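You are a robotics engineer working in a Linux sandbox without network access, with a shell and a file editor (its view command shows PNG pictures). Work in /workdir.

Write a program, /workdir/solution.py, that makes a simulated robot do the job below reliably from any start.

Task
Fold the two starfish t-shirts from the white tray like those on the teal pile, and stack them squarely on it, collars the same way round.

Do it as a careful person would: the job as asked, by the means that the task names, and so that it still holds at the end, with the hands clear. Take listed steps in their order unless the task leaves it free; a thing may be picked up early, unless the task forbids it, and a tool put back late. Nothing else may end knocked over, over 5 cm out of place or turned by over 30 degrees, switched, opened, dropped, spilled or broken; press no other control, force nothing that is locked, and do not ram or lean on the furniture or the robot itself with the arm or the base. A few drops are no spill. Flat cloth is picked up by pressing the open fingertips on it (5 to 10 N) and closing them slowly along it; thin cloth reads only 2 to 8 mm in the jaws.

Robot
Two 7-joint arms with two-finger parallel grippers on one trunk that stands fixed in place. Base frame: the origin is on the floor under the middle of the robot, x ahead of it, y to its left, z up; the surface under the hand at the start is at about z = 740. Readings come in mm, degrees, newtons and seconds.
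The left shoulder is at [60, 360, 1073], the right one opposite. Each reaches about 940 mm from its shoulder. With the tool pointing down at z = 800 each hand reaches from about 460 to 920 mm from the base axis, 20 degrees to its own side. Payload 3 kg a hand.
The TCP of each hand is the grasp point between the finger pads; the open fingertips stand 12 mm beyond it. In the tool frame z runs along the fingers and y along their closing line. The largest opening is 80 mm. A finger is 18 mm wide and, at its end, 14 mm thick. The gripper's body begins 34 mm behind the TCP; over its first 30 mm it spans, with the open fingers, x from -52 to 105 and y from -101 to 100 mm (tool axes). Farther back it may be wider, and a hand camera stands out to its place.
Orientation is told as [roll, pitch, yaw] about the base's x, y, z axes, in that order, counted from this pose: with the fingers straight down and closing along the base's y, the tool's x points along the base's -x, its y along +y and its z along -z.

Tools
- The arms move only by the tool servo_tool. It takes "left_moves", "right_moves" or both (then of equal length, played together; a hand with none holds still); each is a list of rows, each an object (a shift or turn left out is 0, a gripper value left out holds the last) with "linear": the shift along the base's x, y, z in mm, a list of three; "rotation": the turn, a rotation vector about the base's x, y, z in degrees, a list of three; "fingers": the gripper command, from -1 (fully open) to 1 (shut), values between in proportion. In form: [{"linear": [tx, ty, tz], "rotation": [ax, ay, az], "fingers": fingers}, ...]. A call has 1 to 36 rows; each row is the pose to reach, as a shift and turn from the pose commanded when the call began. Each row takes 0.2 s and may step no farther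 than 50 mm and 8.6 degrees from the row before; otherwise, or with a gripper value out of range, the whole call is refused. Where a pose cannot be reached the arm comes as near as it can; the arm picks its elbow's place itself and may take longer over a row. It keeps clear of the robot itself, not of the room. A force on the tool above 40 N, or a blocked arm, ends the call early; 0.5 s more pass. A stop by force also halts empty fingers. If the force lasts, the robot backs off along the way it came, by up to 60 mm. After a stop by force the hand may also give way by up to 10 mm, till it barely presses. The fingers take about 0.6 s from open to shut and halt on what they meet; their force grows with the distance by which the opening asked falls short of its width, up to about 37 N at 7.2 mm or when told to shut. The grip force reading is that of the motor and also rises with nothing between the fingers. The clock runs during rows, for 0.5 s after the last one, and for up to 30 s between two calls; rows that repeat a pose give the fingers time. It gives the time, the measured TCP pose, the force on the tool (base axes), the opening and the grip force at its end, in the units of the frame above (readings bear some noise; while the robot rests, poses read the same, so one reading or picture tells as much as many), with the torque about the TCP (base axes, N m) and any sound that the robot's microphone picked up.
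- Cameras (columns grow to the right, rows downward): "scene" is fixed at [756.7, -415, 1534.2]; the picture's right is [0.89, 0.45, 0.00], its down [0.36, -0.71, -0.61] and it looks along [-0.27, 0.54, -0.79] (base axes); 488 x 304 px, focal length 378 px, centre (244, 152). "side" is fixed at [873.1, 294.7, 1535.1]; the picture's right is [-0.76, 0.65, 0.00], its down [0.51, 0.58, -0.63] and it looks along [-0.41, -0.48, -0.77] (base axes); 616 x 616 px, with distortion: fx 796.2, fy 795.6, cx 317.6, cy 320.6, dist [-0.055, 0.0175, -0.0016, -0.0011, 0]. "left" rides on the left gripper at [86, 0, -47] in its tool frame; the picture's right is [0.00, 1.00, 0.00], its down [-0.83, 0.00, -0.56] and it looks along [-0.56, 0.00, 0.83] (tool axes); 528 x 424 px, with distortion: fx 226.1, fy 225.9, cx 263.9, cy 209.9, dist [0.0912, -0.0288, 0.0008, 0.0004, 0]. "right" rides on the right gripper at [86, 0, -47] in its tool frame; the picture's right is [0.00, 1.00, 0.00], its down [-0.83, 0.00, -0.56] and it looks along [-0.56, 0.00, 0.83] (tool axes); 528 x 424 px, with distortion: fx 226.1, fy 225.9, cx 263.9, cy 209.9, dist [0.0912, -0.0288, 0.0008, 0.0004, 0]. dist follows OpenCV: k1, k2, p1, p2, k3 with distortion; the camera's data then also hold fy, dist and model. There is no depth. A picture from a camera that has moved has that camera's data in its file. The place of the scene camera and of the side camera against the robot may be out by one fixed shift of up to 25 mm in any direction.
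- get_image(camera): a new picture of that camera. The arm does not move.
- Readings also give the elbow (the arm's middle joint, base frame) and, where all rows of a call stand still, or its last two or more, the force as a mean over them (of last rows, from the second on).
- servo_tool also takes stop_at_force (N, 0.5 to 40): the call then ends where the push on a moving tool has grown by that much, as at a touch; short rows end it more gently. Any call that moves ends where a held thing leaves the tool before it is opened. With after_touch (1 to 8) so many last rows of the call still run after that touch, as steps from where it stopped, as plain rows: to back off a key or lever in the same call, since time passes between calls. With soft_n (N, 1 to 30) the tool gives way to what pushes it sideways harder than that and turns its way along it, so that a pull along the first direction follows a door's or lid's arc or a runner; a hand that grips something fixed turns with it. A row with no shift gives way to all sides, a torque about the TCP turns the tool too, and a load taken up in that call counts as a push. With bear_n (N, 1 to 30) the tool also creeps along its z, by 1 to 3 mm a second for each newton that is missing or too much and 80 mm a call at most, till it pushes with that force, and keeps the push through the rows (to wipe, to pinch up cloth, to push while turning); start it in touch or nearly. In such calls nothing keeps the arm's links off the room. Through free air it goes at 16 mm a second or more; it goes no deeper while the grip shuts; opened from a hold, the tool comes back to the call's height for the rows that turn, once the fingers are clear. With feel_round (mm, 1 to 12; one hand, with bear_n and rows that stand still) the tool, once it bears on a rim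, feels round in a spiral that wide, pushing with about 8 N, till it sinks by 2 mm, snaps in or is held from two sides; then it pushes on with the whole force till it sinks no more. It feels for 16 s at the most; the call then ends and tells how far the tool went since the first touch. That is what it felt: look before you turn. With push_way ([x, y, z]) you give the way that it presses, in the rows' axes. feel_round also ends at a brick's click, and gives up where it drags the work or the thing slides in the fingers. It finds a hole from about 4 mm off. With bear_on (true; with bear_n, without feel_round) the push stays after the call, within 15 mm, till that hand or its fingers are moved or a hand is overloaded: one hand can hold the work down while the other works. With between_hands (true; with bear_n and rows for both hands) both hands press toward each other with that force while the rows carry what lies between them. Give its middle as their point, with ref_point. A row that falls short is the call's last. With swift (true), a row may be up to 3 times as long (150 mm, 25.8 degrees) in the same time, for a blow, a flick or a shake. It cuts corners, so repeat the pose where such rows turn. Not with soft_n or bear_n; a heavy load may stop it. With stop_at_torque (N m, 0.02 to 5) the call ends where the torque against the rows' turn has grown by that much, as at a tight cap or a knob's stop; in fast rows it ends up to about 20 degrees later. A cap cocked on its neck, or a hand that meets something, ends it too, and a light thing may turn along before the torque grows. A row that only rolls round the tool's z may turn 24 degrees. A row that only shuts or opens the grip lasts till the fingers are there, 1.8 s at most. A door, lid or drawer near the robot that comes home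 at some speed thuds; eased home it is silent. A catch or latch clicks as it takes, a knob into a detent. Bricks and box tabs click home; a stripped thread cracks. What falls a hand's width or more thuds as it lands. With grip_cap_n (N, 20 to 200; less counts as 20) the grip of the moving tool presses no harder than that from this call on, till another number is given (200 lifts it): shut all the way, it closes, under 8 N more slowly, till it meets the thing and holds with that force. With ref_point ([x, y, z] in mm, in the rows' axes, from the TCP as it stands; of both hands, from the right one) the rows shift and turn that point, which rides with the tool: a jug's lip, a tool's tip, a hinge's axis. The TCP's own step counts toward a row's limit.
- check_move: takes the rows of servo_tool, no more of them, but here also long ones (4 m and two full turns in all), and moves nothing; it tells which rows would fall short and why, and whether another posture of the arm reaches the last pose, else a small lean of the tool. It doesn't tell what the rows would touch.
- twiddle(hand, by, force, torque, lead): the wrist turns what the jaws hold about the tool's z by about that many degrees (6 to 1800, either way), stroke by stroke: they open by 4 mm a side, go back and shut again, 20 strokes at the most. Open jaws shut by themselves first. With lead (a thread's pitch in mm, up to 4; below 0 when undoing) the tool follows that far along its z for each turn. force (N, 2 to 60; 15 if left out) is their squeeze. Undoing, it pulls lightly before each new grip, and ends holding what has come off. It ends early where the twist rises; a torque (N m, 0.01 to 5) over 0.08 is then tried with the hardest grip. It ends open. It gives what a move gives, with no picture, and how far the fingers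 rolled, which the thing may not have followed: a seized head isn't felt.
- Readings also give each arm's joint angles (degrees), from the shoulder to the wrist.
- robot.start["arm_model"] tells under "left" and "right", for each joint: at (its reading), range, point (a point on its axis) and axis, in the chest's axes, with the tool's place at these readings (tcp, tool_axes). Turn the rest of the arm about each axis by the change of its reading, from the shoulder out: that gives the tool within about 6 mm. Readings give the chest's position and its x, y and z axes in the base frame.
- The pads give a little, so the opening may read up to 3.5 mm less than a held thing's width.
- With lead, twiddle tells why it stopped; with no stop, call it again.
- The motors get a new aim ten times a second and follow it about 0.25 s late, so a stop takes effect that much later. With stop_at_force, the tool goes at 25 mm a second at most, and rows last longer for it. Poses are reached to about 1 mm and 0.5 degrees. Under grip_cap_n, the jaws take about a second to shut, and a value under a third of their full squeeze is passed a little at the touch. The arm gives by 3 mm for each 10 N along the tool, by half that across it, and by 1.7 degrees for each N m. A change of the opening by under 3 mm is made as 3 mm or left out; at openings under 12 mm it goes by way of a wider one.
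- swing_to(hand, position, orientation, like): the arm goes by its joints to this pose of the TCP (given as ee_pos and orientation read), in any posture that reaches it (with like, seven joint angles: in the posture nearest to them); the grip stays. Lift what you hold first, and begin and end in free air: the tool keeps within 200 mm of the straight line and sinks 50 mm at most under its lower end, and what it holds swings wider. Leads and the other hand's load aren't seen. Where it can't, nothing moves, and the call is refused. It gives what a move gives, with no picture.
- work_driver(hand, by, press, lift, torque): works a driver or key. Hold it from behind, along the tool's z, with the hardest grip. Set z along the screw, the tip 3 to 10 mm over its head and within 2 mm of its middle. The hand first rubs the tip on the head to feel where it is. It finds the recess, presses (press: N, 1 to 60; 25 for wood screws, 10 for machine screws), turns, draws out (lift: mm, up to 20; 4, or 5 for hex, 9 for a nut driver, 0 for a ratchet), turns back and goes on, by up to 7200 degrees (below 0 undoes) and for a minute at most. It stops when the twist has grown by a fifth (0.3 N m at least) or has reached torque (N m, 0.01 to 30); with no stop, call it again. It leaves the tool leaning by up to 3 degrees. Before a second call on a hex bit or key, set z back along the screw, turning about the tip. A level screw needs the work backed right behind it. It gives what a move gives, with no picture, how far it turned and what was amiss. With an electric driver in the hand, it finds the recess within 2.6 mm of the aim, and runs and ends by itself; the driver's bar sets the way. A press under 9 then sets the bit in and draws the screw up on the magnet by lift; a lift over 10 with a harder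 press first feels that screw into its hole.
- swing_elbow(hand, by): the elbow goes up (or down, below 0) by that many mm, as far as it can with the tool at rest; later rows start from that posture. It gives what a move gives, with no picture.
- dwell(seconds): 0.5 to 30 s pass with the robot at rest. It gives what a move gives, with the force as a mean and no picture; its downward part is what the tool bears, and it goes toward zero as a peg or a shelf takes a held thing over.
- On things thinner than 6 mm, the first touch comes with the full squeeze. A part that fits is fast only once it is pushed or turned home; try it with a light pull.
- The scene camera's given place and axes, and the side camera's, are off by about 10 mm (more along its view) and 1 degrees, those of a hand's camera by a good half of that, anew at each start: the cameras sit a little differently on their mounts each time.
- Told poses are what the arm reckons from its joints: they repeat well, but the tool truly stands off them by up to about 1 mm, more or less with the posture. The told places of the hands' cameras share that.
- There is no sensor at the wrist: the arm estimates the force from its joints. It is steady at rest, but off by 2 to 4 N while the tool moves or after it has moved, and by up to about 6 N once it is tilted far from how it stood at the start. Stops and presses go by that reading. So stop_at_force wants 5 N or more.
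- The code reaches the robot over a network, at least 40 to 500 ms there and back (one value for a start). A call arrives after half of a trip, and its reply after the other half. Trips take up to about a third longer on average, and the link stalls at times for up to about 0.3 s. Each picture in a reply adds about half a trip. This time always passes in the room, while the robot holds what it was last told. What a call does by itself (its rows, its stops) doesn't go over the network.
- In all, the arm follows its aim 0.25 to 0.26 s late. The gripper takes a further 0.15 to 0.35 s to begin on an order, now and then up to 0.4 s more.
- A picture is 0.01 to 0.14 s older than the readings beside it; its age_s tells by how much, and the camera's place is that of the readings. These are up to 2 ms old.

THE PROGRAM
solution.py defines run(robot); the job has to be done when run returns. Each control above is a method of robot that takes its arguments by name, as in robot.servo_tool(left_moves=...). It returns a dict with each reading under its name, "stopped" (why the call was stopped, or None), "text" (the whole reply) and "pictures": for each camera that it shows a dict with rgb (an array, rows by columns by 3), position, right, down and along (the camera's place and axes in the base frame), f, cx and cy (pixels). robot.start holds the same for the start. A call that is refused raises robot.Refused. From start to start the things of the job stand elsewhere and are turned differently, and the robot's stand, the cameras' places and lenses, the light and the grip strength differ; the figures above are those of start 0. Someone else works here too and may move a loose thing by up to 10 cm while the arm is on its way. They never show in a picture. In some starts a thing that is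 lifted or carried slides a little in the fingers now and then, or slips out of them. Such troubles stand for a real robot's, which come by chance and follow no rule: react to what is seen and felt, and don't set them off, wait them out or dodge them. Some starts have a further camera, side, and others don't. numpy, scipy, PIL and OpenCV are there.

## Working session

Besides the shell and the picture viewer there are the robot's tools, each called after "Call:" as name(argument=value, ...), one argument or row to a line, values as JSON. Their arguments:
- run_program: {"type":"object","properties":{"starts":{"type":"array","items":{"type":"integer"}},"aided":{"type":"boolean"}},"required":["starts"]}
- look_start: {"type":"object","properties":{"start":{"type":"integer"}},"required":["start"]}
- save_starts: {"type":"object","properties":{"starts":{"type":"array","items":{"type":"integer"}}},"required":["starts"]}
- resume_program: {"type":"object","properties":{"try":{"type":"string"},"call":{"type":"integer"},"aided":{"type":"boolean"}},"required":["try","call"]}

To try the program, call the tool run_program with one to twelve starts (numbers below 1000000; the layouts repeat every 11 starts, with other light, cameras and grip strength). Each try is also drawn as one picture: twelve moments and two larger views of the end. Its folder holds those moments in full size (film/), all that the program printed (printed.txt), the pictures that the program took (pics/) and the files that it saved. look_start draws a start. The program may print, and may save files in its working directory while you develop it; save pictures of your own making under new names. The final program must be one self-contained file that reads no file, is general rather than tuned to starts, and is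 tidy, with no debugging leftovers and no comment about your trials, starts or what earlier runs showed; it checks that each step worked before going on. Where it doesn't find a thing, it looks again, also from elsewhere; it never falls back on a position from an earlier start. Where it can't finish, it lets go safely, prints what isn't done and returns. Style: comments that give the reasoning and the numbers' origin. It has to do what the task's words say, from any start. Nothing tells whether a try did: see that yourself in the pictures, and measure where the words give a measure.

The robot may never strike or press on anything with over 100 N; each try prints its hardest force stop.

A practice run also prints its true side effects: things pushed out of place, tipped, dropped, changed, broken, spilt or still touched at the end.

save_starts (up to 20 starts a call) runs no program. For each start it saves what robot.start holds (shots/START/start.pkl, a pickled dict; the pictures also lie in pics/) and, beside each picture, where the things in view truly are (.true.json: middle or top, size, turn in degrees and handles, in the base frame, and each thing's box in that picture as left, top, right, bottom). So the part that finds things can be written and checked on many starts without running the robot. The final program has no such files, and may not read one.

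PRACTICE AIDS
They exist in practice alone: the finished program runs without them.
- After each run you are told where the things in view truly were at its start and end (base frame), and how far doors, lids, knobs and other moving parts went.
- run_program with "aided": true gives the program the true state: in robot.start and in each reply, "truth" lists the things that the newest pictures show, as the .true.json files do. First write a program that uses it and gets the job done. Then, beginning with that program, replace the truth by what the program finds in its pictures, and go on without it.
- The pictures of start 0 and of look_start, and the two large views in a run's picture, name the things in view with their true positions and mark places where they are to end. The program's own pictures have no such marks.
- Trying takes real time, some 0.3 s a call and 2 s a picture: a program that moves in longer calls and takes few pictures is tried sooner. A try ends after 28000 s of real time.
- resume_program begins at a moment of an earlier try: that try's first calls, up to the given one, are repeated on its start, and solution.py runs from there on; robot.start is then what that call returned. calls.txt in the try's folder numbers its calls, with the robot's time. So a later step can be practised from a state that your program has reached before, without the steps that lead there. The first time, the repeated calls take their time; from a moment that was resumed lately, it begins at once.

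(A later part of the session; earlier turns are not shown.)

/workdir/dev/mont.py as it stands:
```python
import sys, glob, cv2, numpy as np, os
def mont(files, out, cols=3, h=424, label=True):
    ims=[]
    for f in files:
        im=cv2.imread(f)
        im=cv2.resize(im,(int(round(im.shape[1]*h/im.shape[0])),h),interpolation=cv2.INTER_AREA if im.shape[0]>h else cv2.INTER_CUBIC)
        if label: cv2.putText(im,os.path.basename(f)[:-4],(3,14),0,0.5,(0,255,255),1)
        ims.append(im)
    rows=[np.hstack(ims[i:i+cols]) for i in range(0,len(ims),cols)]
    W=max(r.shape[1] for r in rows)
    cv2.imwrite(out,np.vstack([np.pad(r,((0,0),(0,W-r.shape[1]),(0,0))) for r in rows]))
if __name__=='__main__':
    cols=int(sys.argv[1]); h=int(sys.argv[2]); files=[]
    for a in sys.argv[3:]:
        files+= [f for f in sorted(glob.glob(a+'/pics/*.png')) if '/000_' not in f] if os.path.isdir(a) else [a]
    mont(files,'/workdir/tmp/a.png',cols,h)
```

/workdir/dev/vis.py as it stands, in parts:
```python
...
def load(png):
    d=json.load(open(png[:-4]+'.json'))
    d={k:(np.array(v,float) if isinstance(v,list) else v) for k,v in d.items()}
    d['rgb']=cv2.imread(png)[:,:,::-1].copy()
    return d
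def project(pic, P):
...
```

Call:
resume_program(
  try="006_start5",
  call=32,
  aided=true,
)

```text
start 5: the program ran to its end; ended at 108 s after 12 calls; force stops 0; side effects: none; picture: runs/007_start5/film.png
truly, at the start (base frame, mm): orange t-shirt middle [391.0, -185.0, 780.0], its own corners (two of the hem, then the upper outer ends) [[460.0, -137.0, 751.0], [380.0, -153.0, 746.0], [299.0, -148.0, 746.0], [449.0, -246.0, 751.0]], the middle of its top edge [329.0, -248.0, 755.0], 19% lying open; blue t-shirt middle [780.0, -72.0, 770.0], its own corners (two of the hem, then the upper outer ends) [[827.0, -49.0, 742.0], [815.0, -109.0, 741.0], [794.0, -151.0, 741.0], [749.0, -42.0, 741.0]], the middle of its top edge [794.0, -129.0, 768.0], 20% lying open; blue gift tray middle [608.0, 340.0, 755.0], turned -90.0 degrees; t-shirt tray middle [469.0, -148.0, 762.0], turned -69.0 degrees
truly, at the end (base frame, mm): orange t-shirt middle [793.0, -523.0, 780.0], its own corners (two of the hem, then the upper outer ends) [[814.0, -605.0, 751.0], [827.0, -524.0, 746.0], [860.0, -449.0, 747.0], [714.0, -557.0, 751.0]], the middle of its top edge [755.0, -443.0, 755.0], 19% lying open; blue t-shirt middle [543.0, -203.0, 745.0], its own corners (two of the hem, then the upper outer ends) [[726.0, -46.0, 747.0], [444.0, 10.0, 750.0], [324.0, -242.0, 744.0], [664.0, -342.0, 757.0]], the middle of its top edge [510.0, -363.0, 754.0], 90% lying open; blue gift tray middle [608.0, 340.0, 755.0], turned -90.0 degrees
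8, 6.6] gap=2.8 | r [492.2, -251.9, 755.3] err=7 F=[-1.1, -0.7, 8.7] gap=2.2 
up         n=13 t=93.8 dt=4.1 real=44 | l [309.5, -28.2, 1161.5] err=4 F=[-0.5, -0.2, -0.7] gap=2.6 | r [310.7, -311.3, 1162.8] err=2 F=[-2.1, 2.5, -1.1] gap=2.2 
   T orange t-shirt [793.0, -523.0, 780.0] [[814.0, -605.0, 751.0], [827.0, -524.0, 746.0], [860.0, -449.0, 747.0], [714.0, -557.0, 751.0]] [755.0, -443.0, 755.0] 0.19 860.0
   T blue t-shirt [310.0, -192.0, 978.0] [[310.0, -22.0, 1156.0], [313.0, 15.0, 886.0], [320.0, -243.0, 745.0], [298.0, -322.0, 1140.0]] [335.0, -343.0, 949.0] 0.13 1160.0
stretch    n=13 t=96.3 dt=2.5 real=21 | l [309.4, -4.2, 1162.7] err=36 F=[-1.1, -0.1, -1.1] gap=2.6 | r [309.9, -337.1, 1163.5] err=35 F=[-1.3, 4.8, 1.0] gap=2.2 stopped in row 7 (left hand): the force on the tool changed by as much as was asked; the commanded pose now lies on the row's line, as far along as the tool got
     >> ["stopped in row 7 (left hand): the force on the tool changed by as much as was asked; the commanded pose now lies on the row's line, as far along as the tool got"]
   T orange t-shirt [793.0, -523.0, 780.0] [[814.0, -605.0, 751.0], [827.0, -524.0, 746.0], [860.0, -449.0, 747.0], [714.0, -557.0, 751.0]] [755.0, -443.0, 755.0] 0.19 860.0
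   T blue t-shirt [310.0, -190.0, 997.0] [[310.0, 2.0, 1158.0], [302.0, -4.0, 885.0], [315.0, -221.0, 770.0], [295.0, -344.0, 1147.0]] [333.0, -324.0, 952.0] 0.12 1161.0
span 283.55599094358774 -> 328.50606060606066 f 2.4499999999999997
lay        n=14 t=100.2 dt=3.9 real=41 | l [689.0, -5.2, 765.5] err=1 F=[0.3, -0.6, 0.4] gap=2.8 | r [689.9, -333.3, 765.2] err=1 F=[-3.2, 5.8, 1.0] gap=2.2 
let go     n=4 t=102.8 dt=2.6 real=19 | l [700.6, -4.3, 865.6] err=2 F=[-0.8, -0.3, -0.8] gap=29.8 | r [699.4, -334.0, 864.4] err=1 F=[-3.3, 1.7, 0.3] gap=30.2 
look       n=12 t=106.8 dt=4.0 real=4 | l [449.7, 249.1, 999.4] err=1 F=[1.0, 0.4, -2.2] gap=29.8 | r [582.8, -171.0, 1184.7] err=1 F=[0.0, 2.9, 1.2] gap=79.4 
   T orange t-shirt [793.0, -523.0, 780.0] [[814.0, -605.0, 751.0], [827.0, -524.0, 746.0], [860.0, -449.0, 747.0], [714.0, -557.0, 751.0]] [755.0, -443.0, 755.0] 0.19 860.0
   T blue t-shirt [543.0, -203.0, 745.0] [[726.0, -46.0, 747.0], [444.0, 10.0, 750.0], [324.0, -242.0, 744.0], [664.0, -342.0, 757.0]] [510.0, -363.0, 754.0] 0.9 768.0
{'left': (array([ 401.79640793, -319.38081792]), -10.360398820003397), 'right': (array([ 628.17152037, -360.76671193]), 169.63960117999653)}
every row is in reach
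every row is in reach
```

```bash
cd /workdir; d=$(ls -dt runs/* | head -1); echo $d; grep -v "T orange" $d/printed.txt | cut -c1-250; python3 dev/mont.py 3 600 $d; tail -12 $d/calls.txt
```

```text
runs/007_start5
{'left': (array([622.,   0.]), -117.28798794551551), 'right': (array([ 492., -252.]), 62.712012054484504)}
down       n=18 t=86.7 dt=4.4 real=8 | l [620.8, -0.4, 762.2] err=1 F=[-0.6, 1.0, -0.2] gap=30.1 | r [491.1, -251.5, 762.4] err=1 F=[-1.0, 1.1, -0.5] gap=29.8 
close      n=4 t=89.7 dt=3.0 real=40 | l [622.7, -0.3, 755.0] err=7 F=[-1.4, 0.8, 6.6] gap=2.8 | r [492.2, -251.9, 755.3] err=7 F=[-1.1, -0.7, 8.7] gap=2.2 
up         n=13 t=93.8 dt=4.1 real=44 | l [309.5, -28.2, 1161.5] err=4 F=[-0.5, -0.2, -0.7] gap=2.6 | r [310.7, -311.3, 1162.8] err=2 F=[-2.1, 2.5, -1.1] gap=2.2 
   T blue t-shirt [310.0, -192.0, 978.0] [[310.0, -22.0, 1156.0], [313.0, 15.0, 886.0], [320.0, -243.0, 745.0], [298.0, -322.0, 1140.0]] [335.0, -343.0, 949.0] 0.13 1160.0
stretch    n=13 t=96.3 dt=2.5 real=21 | l [309.4, -4.2, 1162.7] err=36 F=[-1.1, -0.1, -1.1] gap=2.6 | r [309.9, -337.1, 1163.5] err=35 F=[-1.3, 4.8, 1.0] gap=2.2 stopped in row 7 (left hand): the force on the tool changed by as much as was asked; the
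     >> ["stopped in row 7 (left hand): the force on the tool changed by as much as was asked; the commanded pose now lies on the row's line, as far along as the tool got"]
   T blue t-shirt [310.0, -190.0, 997.0] [[310.0, 2.0, 1158.0], [302.0, -4.0, 885.0], [315.0, -221.0, 770.0], [295.0, -344.0, 1147.0]] [333.0, -324.0, 952.0] 0.12 1161.0
span 283.55599094358774 -> 328.50606060606066 f 2.4499999999999997
lay        n=14 t=100.2 dt=3.9 real=41 | l [689.0, -5.2, 765.5] err=1 F=[0.3, -0.6, 0.4] gap=2.8 | r [689.9, -333.3, 765.2] err=1 F=[-3.2, 5.8, 1.0] gap=2.2 
let go     n=4 t=102.8 dt=2.6 real=19 | l [700.6, -4.3, 865.6] err=2 F=[-0.8, -0.3, -0.8] gap=29.8 | r [699.4, -334.0, 864.4] err=1 F=[-3.3, 1.7, 0.3] gap=30.2 
look       n=12 t=106.8 dt=4.0 real=4 | l [449.7, 249.1, 999.4] err=1 F=[1.0, 0.4, -2.2] gap=29.8 | r [582.8, -171.0, 1184.7] err=1 F=[0.0, 2.9, 1.2] gap=79.4 
   T blue t-shirt [543.0, -203.0, 745.0] [[726.0, -46.0, 747.0], [444.0, 10.0, 750.0], [324.0, -242.0, 744.0], [664.0, -342.0, 757.0]] [510.0, -363.0, 754.0] 0.9 768.0
{'left': (array([ 401.79640793, -319.38081792]), -10.360398820003397), 'right': (array([ 628.17152037, -360.76671193]), 169.63960117999653)}
every row is in reach
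every row is in reach
33 86.7 s servo_tool
34 89.7 s servo_tool
35 93.8 s servo_tool
36 94.0 s get_image
37 96.3 s servo_tool
38 96.5 s get_image
39 100.2 s servo_tool
40 102.8 s servo_tool
41 106.8 s servo_tool
42 107.0 s get_image
43 107.4 s check_move
44 107.6 s check_move
```

View /workdir/tmp/a.png

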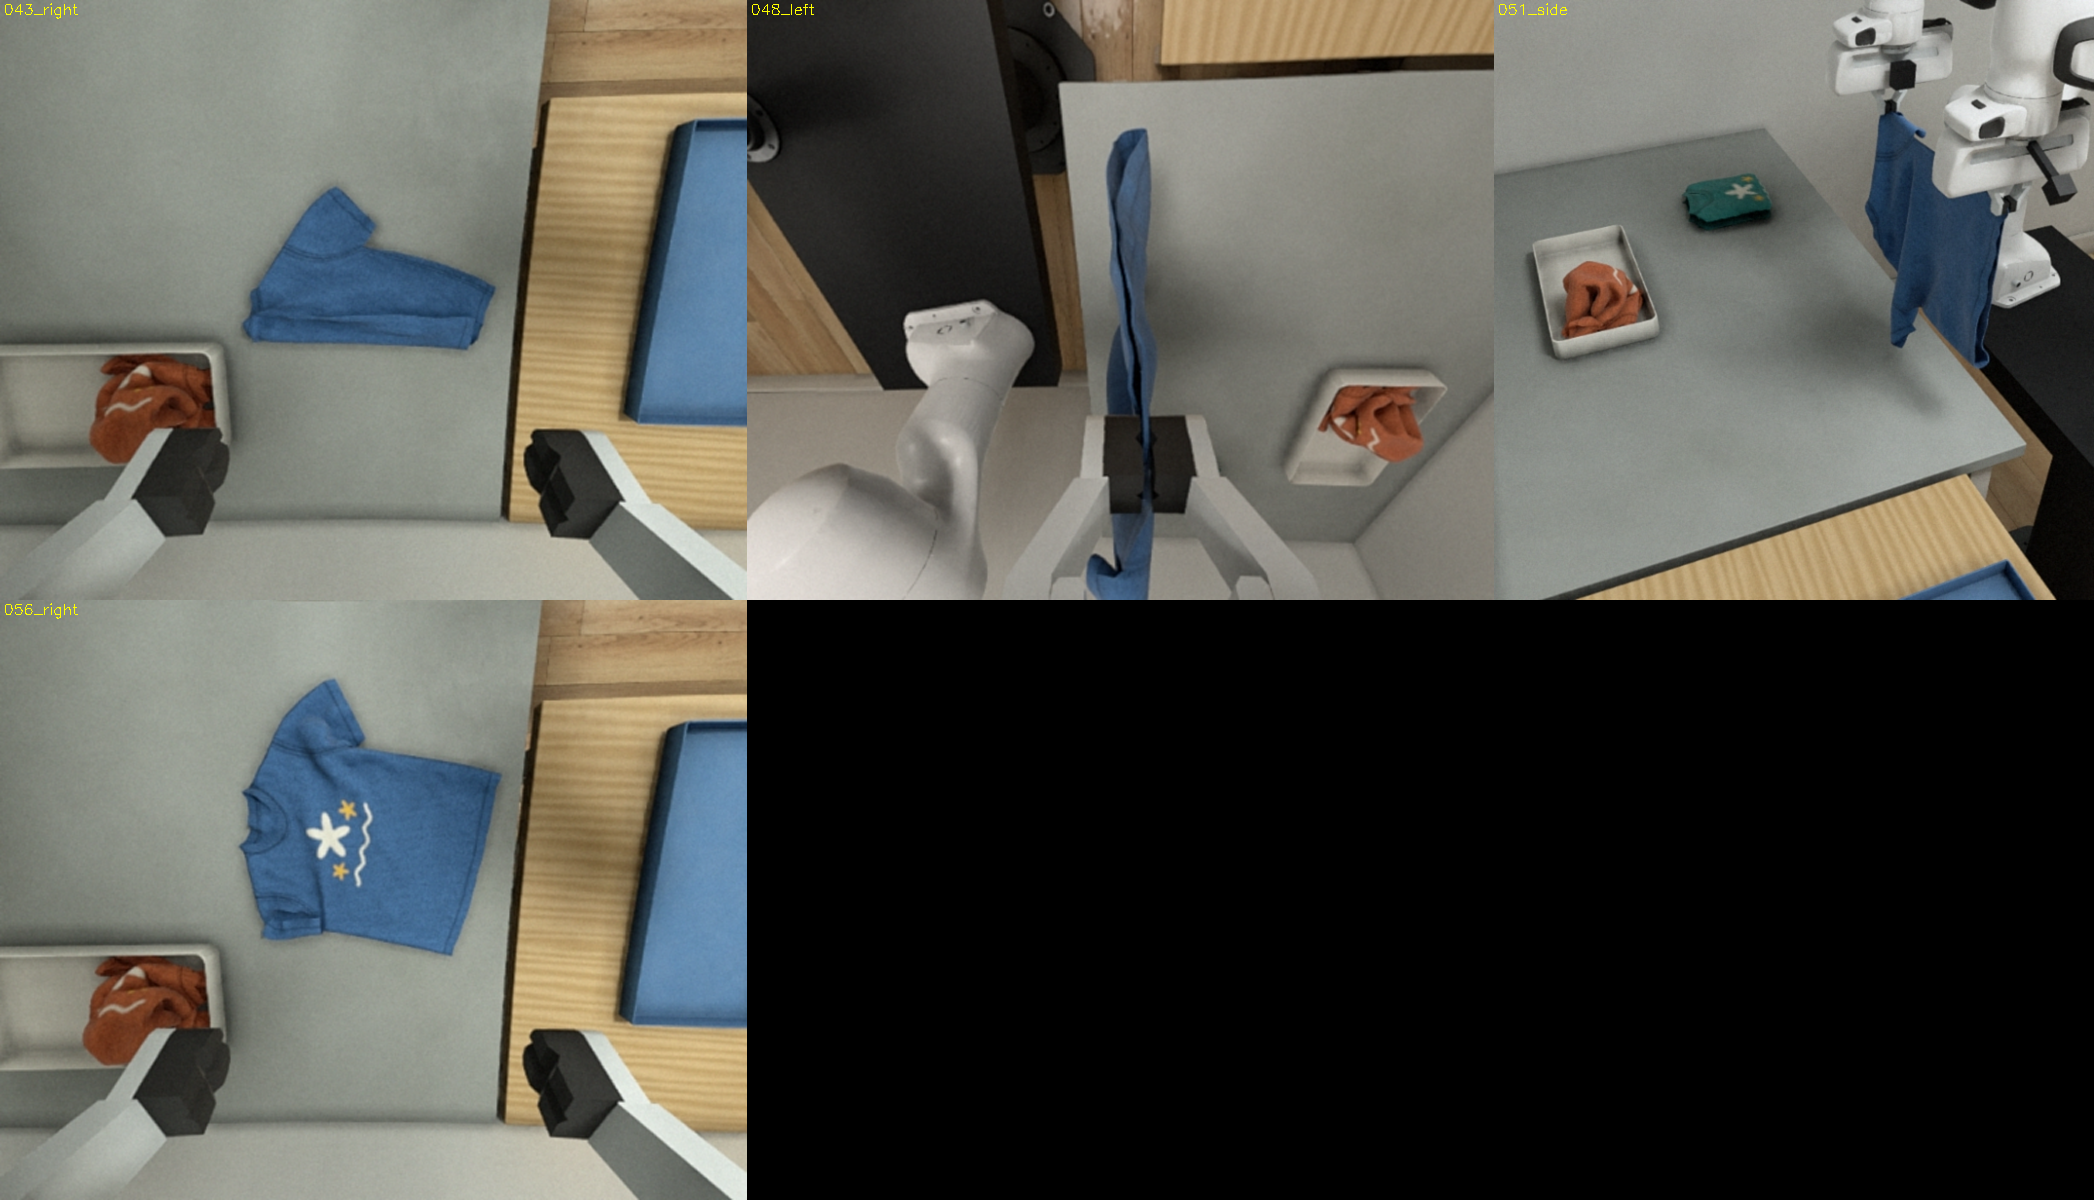

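```bash
cd /workdir/dev; python3 -c "
from vis import *
p=load('../runs/007_start5/pics/056_right.png')
H1=np.array([726,-46.]);H2=np.array([444,10.]);N=np.array([510,-363.])
v=(H1-H2)/np.linalg.norm(H1-H2); u=np.array([v[1],-v[0]])
o=(H1+H2)/2
res=0.45
A,B=np.meshgrid(np.arange(420,-30,-res),np.arange(-300,300,res),indexing='ij')
P=o+A[...,None]*u-B[...,None]*v
uv=project(p,np.dstack([P,np.full_like(A,745)])).astype(np.float32)
im=cv2.remap(p['rgb'],uv[...,0],uv[...,1],cv2.INTER_CUBIC)
im=np.clip(im*1.5,0,255).astype(np.uint8)
for a in range(0,420,50):
    r=int((420-a)/res); im[r,::5]=(255,0,0); cv2.putText(im,str(a),(0,r),0,0.5,(255,0,0),1)
for b in range(-250,300,50):
    c=int((b+300)/res); im[::5,c]=(255,0,0); cv2.putText(im,str(b),(c,12),0,0.5,(255,0,0),1)
for q in (H1,H2,N,np.array([324,-242.]),np.array([664,-342.])):
    a,b=(q-o)@u,-(q-o)@v; print(round(b),round(a)); cv2.circle(im,(int((b+300)/res),int((420-a)/res)),4,(255,255,0),-1)
cv2.imwrite('../tmp/a.png',im[:,:,::-1])
"
```

```text
-144 0
144 0
6 353
212 271
-141 302
```

View /workdir/tmp/a.png

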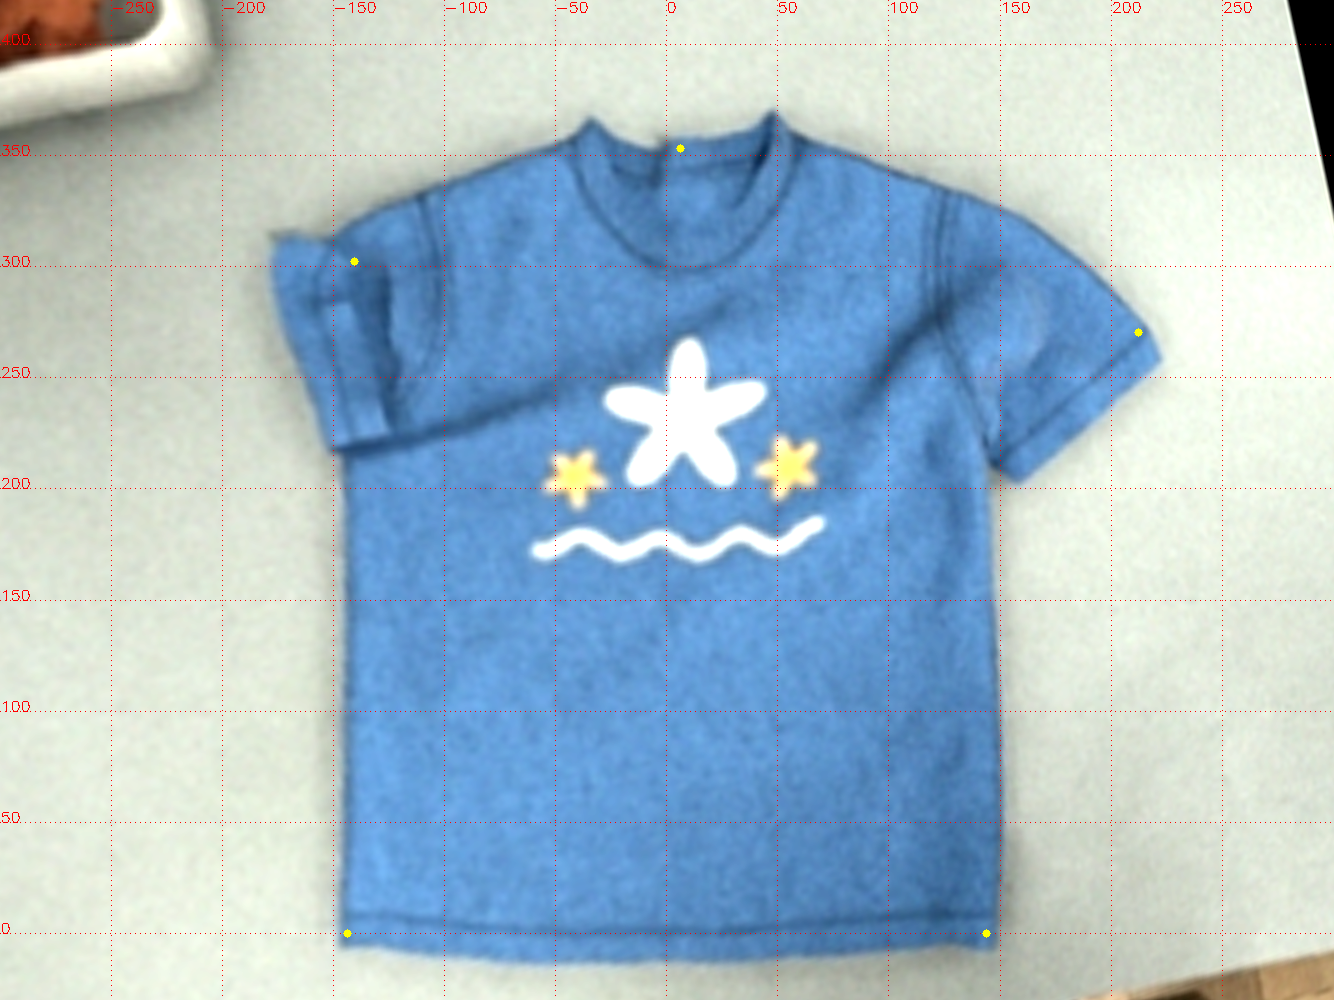

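```bash
cd /workdir; ls; ls runs dev; cat dev/lib1.py
```

```text
dev
pics
runs
shots
solution.py
start0
tmp
dev:
base.py
exp1.py
exp2.py
lib1.py
mont.py
vis.py

runs:
002_start1
003_start0
004_start0
005_start0
005_start1
005_start10
005_start2
005_start3
005_start4
005_start5
005_start6
005_start7
005_start8
005_start9
006_start0
006_start1
006_start2
006_start4
006_start5
006_start9
007_start5
import time, os
import numpy as np, cv2
from scipy import ndimage
from scipy.spatial.transform import Rotation as Rot

HANDS = ('left', 'right')
OTHER = {'left': 'right', 'right': 'left'}
SHOULDER = {'left': np.array([60., 360., 1073.]), 'right': np.array([60., -360., 1073.])}
R_DOWN = np.diag([-1.0, 1.0, -1.0])
TABLE = 740.0
TIP = 12.0
def rot_of(rpy):
    return Rot.from_euler('xyz', rpy, degrees=True).as_matrix() @ R_DOWN
def unit(v):
    v = np.asarray(v, float); return v / max(np.linalg.norm(v), 1e-9)
def heading(v): return float(np.degrees(np.arctan2(v[1], v[0])))
def way(a): return np.array([np.cos(np.radians(a)), np.sin(np.radians(a))])
def wrap(a, m=360.0): return (a + m/2) % m - m/2
def at(xy, z): return np.array([xy[0], xy[1], z], float)

def wrist_gap(hand, p, R):
    z = R[:, 2]; q = p - 207*z - SHOULDER[hand]
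    along = q @ z; across = np.linalg.norm(q - along*z)
    return np.hypot(along, across - 88)
def lean(hand, p, R, limit=700):
    out = unit((p - SHOULDER[hand])*[1, 1, 0]); axis = np.cross(out, [0, 0, 1.])
    for a in range(0, 100, 2):
        Q = Rot.from_rotvec(axis*a, degrees=True).as_matrix() @ R
        if wrist_gap(hand, p, Q) <= limit: break
    return Q
def jaw_yaw(hand, p, closing):
    az = heading(np.asarray(p)[:2] - SHOULDER[hand][:2])
    return az + wrap(closing - 90 - az, 180)
def fingers_for(gap): return float(np.clip(1 - gap/40.0, -1, 1))

class Arms:
    def __init__(s, robot):
        s.r = robot; s.p = {}; s.R = {}; s.sync(robot.start); s.t0 = time.time()
    def sync(s, rep):
        s.last = rep
        for h in HANDS:
            s.p[h] = np.array(rep[h+'_ee_pos'], float); s.R[h] = rot_of(rep[h+'_orientation'])
        return rep
    def yaw(s, h): return heading(-s.R[h][:, 0] if abs(s.R[h][2,0])<0.7 else np.cross(s.R[h][:,1],[0,0,1]))
    def play(s, legs, step=45, turn=8, tag='', **kw):
        """legs: list of {hand: dict(p=, R=/yaw=, gap=)}, optional 'step', 'n'."""
        cur = {h: (s.p[h].copy(), s.R[h].copy()) for h in HANDS}
        used = [h for h in HANDS if any(h in l for l in legs)]
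        rows = {h: [] for h in used}; gaps = {h: None for h in used}
        for leg in legs:
            goal = {}; n = leg.get('n', 1)
            for h in used:
                g = leg.get(h, {}); p = np.array(g.get('p', cur[h][0]), float)
                R = g['R'] if 'R' in g else lean(h, p, rot_of([0, 0, g['yaw']])) if 'yaw' in g else cur[h][1]
                rv = Rot.from_matrix(R @ cur[h][1].T).as_rotvec(degrees=True)
                goal[h] = (p, R, rv)
                n = max(n, int(np.ceil(max(np.linalg.norm(p-cur[h][0])/leg.get('step', step), np.linalg.norm(rv)/turn) - 1e-6)))
            for h in used:
                p, R, rv = goal[h]; g = leg.get(h, {})
                for i in range(1, n+1):
                    f = None
                    if 'gap' in g:
                        g0 = gaps[h] if gaps[h] is not None else s.last[h+'_finger_gap']
                        f = fingers_for(g0 + (g['gap']-g0)*i/n if g.get('slow') else g['gap'])
                    rows[h].append((cur[h][0] + (p-cur[h][0])*i/n, Rot.from_rotvec(rv*i/n, degrees=True).as_matrix() @ cur[h][1], f))
                if 'gap' in g: gaps[h] = g['gap']
                cur[h] = (p, R)
        N = len(rows[used[0]]); base = {h: (s.p[h], s.R[h]) for h in used}
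        for k in range(0, N, 36):
            args = {}
            for h in used:
                out = []
                for p, R, f in rows[h][k:k+36]:
                    row = dict(linear=(p-base[h][0]).tolist(), rotation=Rot.from_matrix(R @ base[h][1].T).as_rotvec(degrees=True).tolist())
                    if f is not None: row['fingers'] = f
                    out.append(row)
                args[h+'_moves'] = out; base[h] = rows[h][k:k+36][-1][:2]
            t = time.time(); t0 = s.last['time_s']
            rep = s.sync(s.r.servo_tool(**args, **kw))
            print(f"{tag:10s} n={len(out)} t={rep['time_s']} dt={rep['time_s']-t0:.1f} real={time.time()-t:.0f}", *[f"| {h[0]} {rep[h+'_ee_pos']} err={np.linalg.norm(s.p[h]-base[h][0]):.0f} F={rep[h+'_wrist_force']} gap={rep[h+'_finger_gap']}" for h in used], rep['stopped'] or '')
            extra = [l for l in rep['text'].split('\n') if not any(l.startswith(x) for x in ('time_s', 'left_', 'right_', 'chest', 'left joints', 'right joints'))]
            if extra: print('     >>', extra)
            if rep['stopped']: break
        return rep
    def fly(s, legs, **kw): return s.play(legs, step=110, turn=20, swift=True, **kw)
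    def pic(s, c):
        rep = s.r.get_image(camera=c); s.truth = {o['name']: o for o in rep.get('truth') or []}
        for o in rep.get('truth') or []:
            if 'own_corners' in o: print('   T', o['name'], o['centre'], o['own_corners'], o['neck'], o['lies_open'], o['top_z'])
            elif 'tray' in o['name'] and 'gift' not in o['name']: print('   T', o['name'], o['centre'], o['yaw'])
        return rep['pictures'][c]

def project(pic, P):
    Q=np.asarray(P,float)-pic['position']
    x,y,z=Q@pic['right'],Q@pic['down'],Q@pic['along']
    zz=np.maximum(z,1e-3); x=x/zz; y=y/zz
    k1,k2,p1,p2,k3=pic.get('dist',np.zeros(5))
    r2=np.minimum(x*x+y*y,2.6); g=1+k1*r2+k2*r2*r2+k3*r2**3
    xd=x*g+2*p1*x*y+p2*(r2+2*x*x); yd=y*g+p1*(r2+2*y*y)+2*p2*x*y
    u=pic['f']*xd+pic['cx']; v=pic.get('fy',pic['f'])*yd+pic['cy']
    u=np.where(z>1,u,-1e4)
    return np.stack([u,v],-1)
X0, Y0, RES = 150., -900., 2.
def ortho(pic, z=745, x0=X0, x1=1050, y0=Y0, y1=350, res=RES):
    X,Y=np.meshgrid(np.arange(x0,x1,res),np.arange(y0,y1,res),indexing='ij')
    uv=project(pic,np.stack([X,Y,np.full_like(X,z)],-1)).astype(np.float32)
    return cv2.remap(pic['rgb'],uv[...,0],uv[...,1],cv2.INTER_LINEAR)
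def cloth_points(pic, blue, edge, near, z=745):
    im = ortho(pic, z).astype(np.float32) + 4
    r, g, b = im[..., 0], im[..., 1], im[..., 2]
    m = ((b/r > 1.6) & (b/g > 1.2) & (b > 25)) if blue else ((r/g > 1.55) & (r > 40))
    m[:, int((edge+150-Y0)/RES):] = False
    m = ndimage.binary_fill_holes(ndimage.binary_opening(m, iterations=1))
    lab, n = ndimage.label(m)
    best = None
    for k in range(1, n+1):
        P = np.argwhere(lab == k)*RES + [X0, Y0]
        if len(P) < 300: continue
        d = np.linalg.norm(P - near, axis=1).min()
        if best is None or d < best[0]: best = (d, P)
    return None if best is None else best[1]
def look_pose(hand, target, height, yaw=0., pitch=22.):
    R = rot_of([0, pitch, yaw])
    cam = at(target, TABLE + height)
    return dict(p=cam - R @ np.array([86., 0, -47.]), R=R)
```

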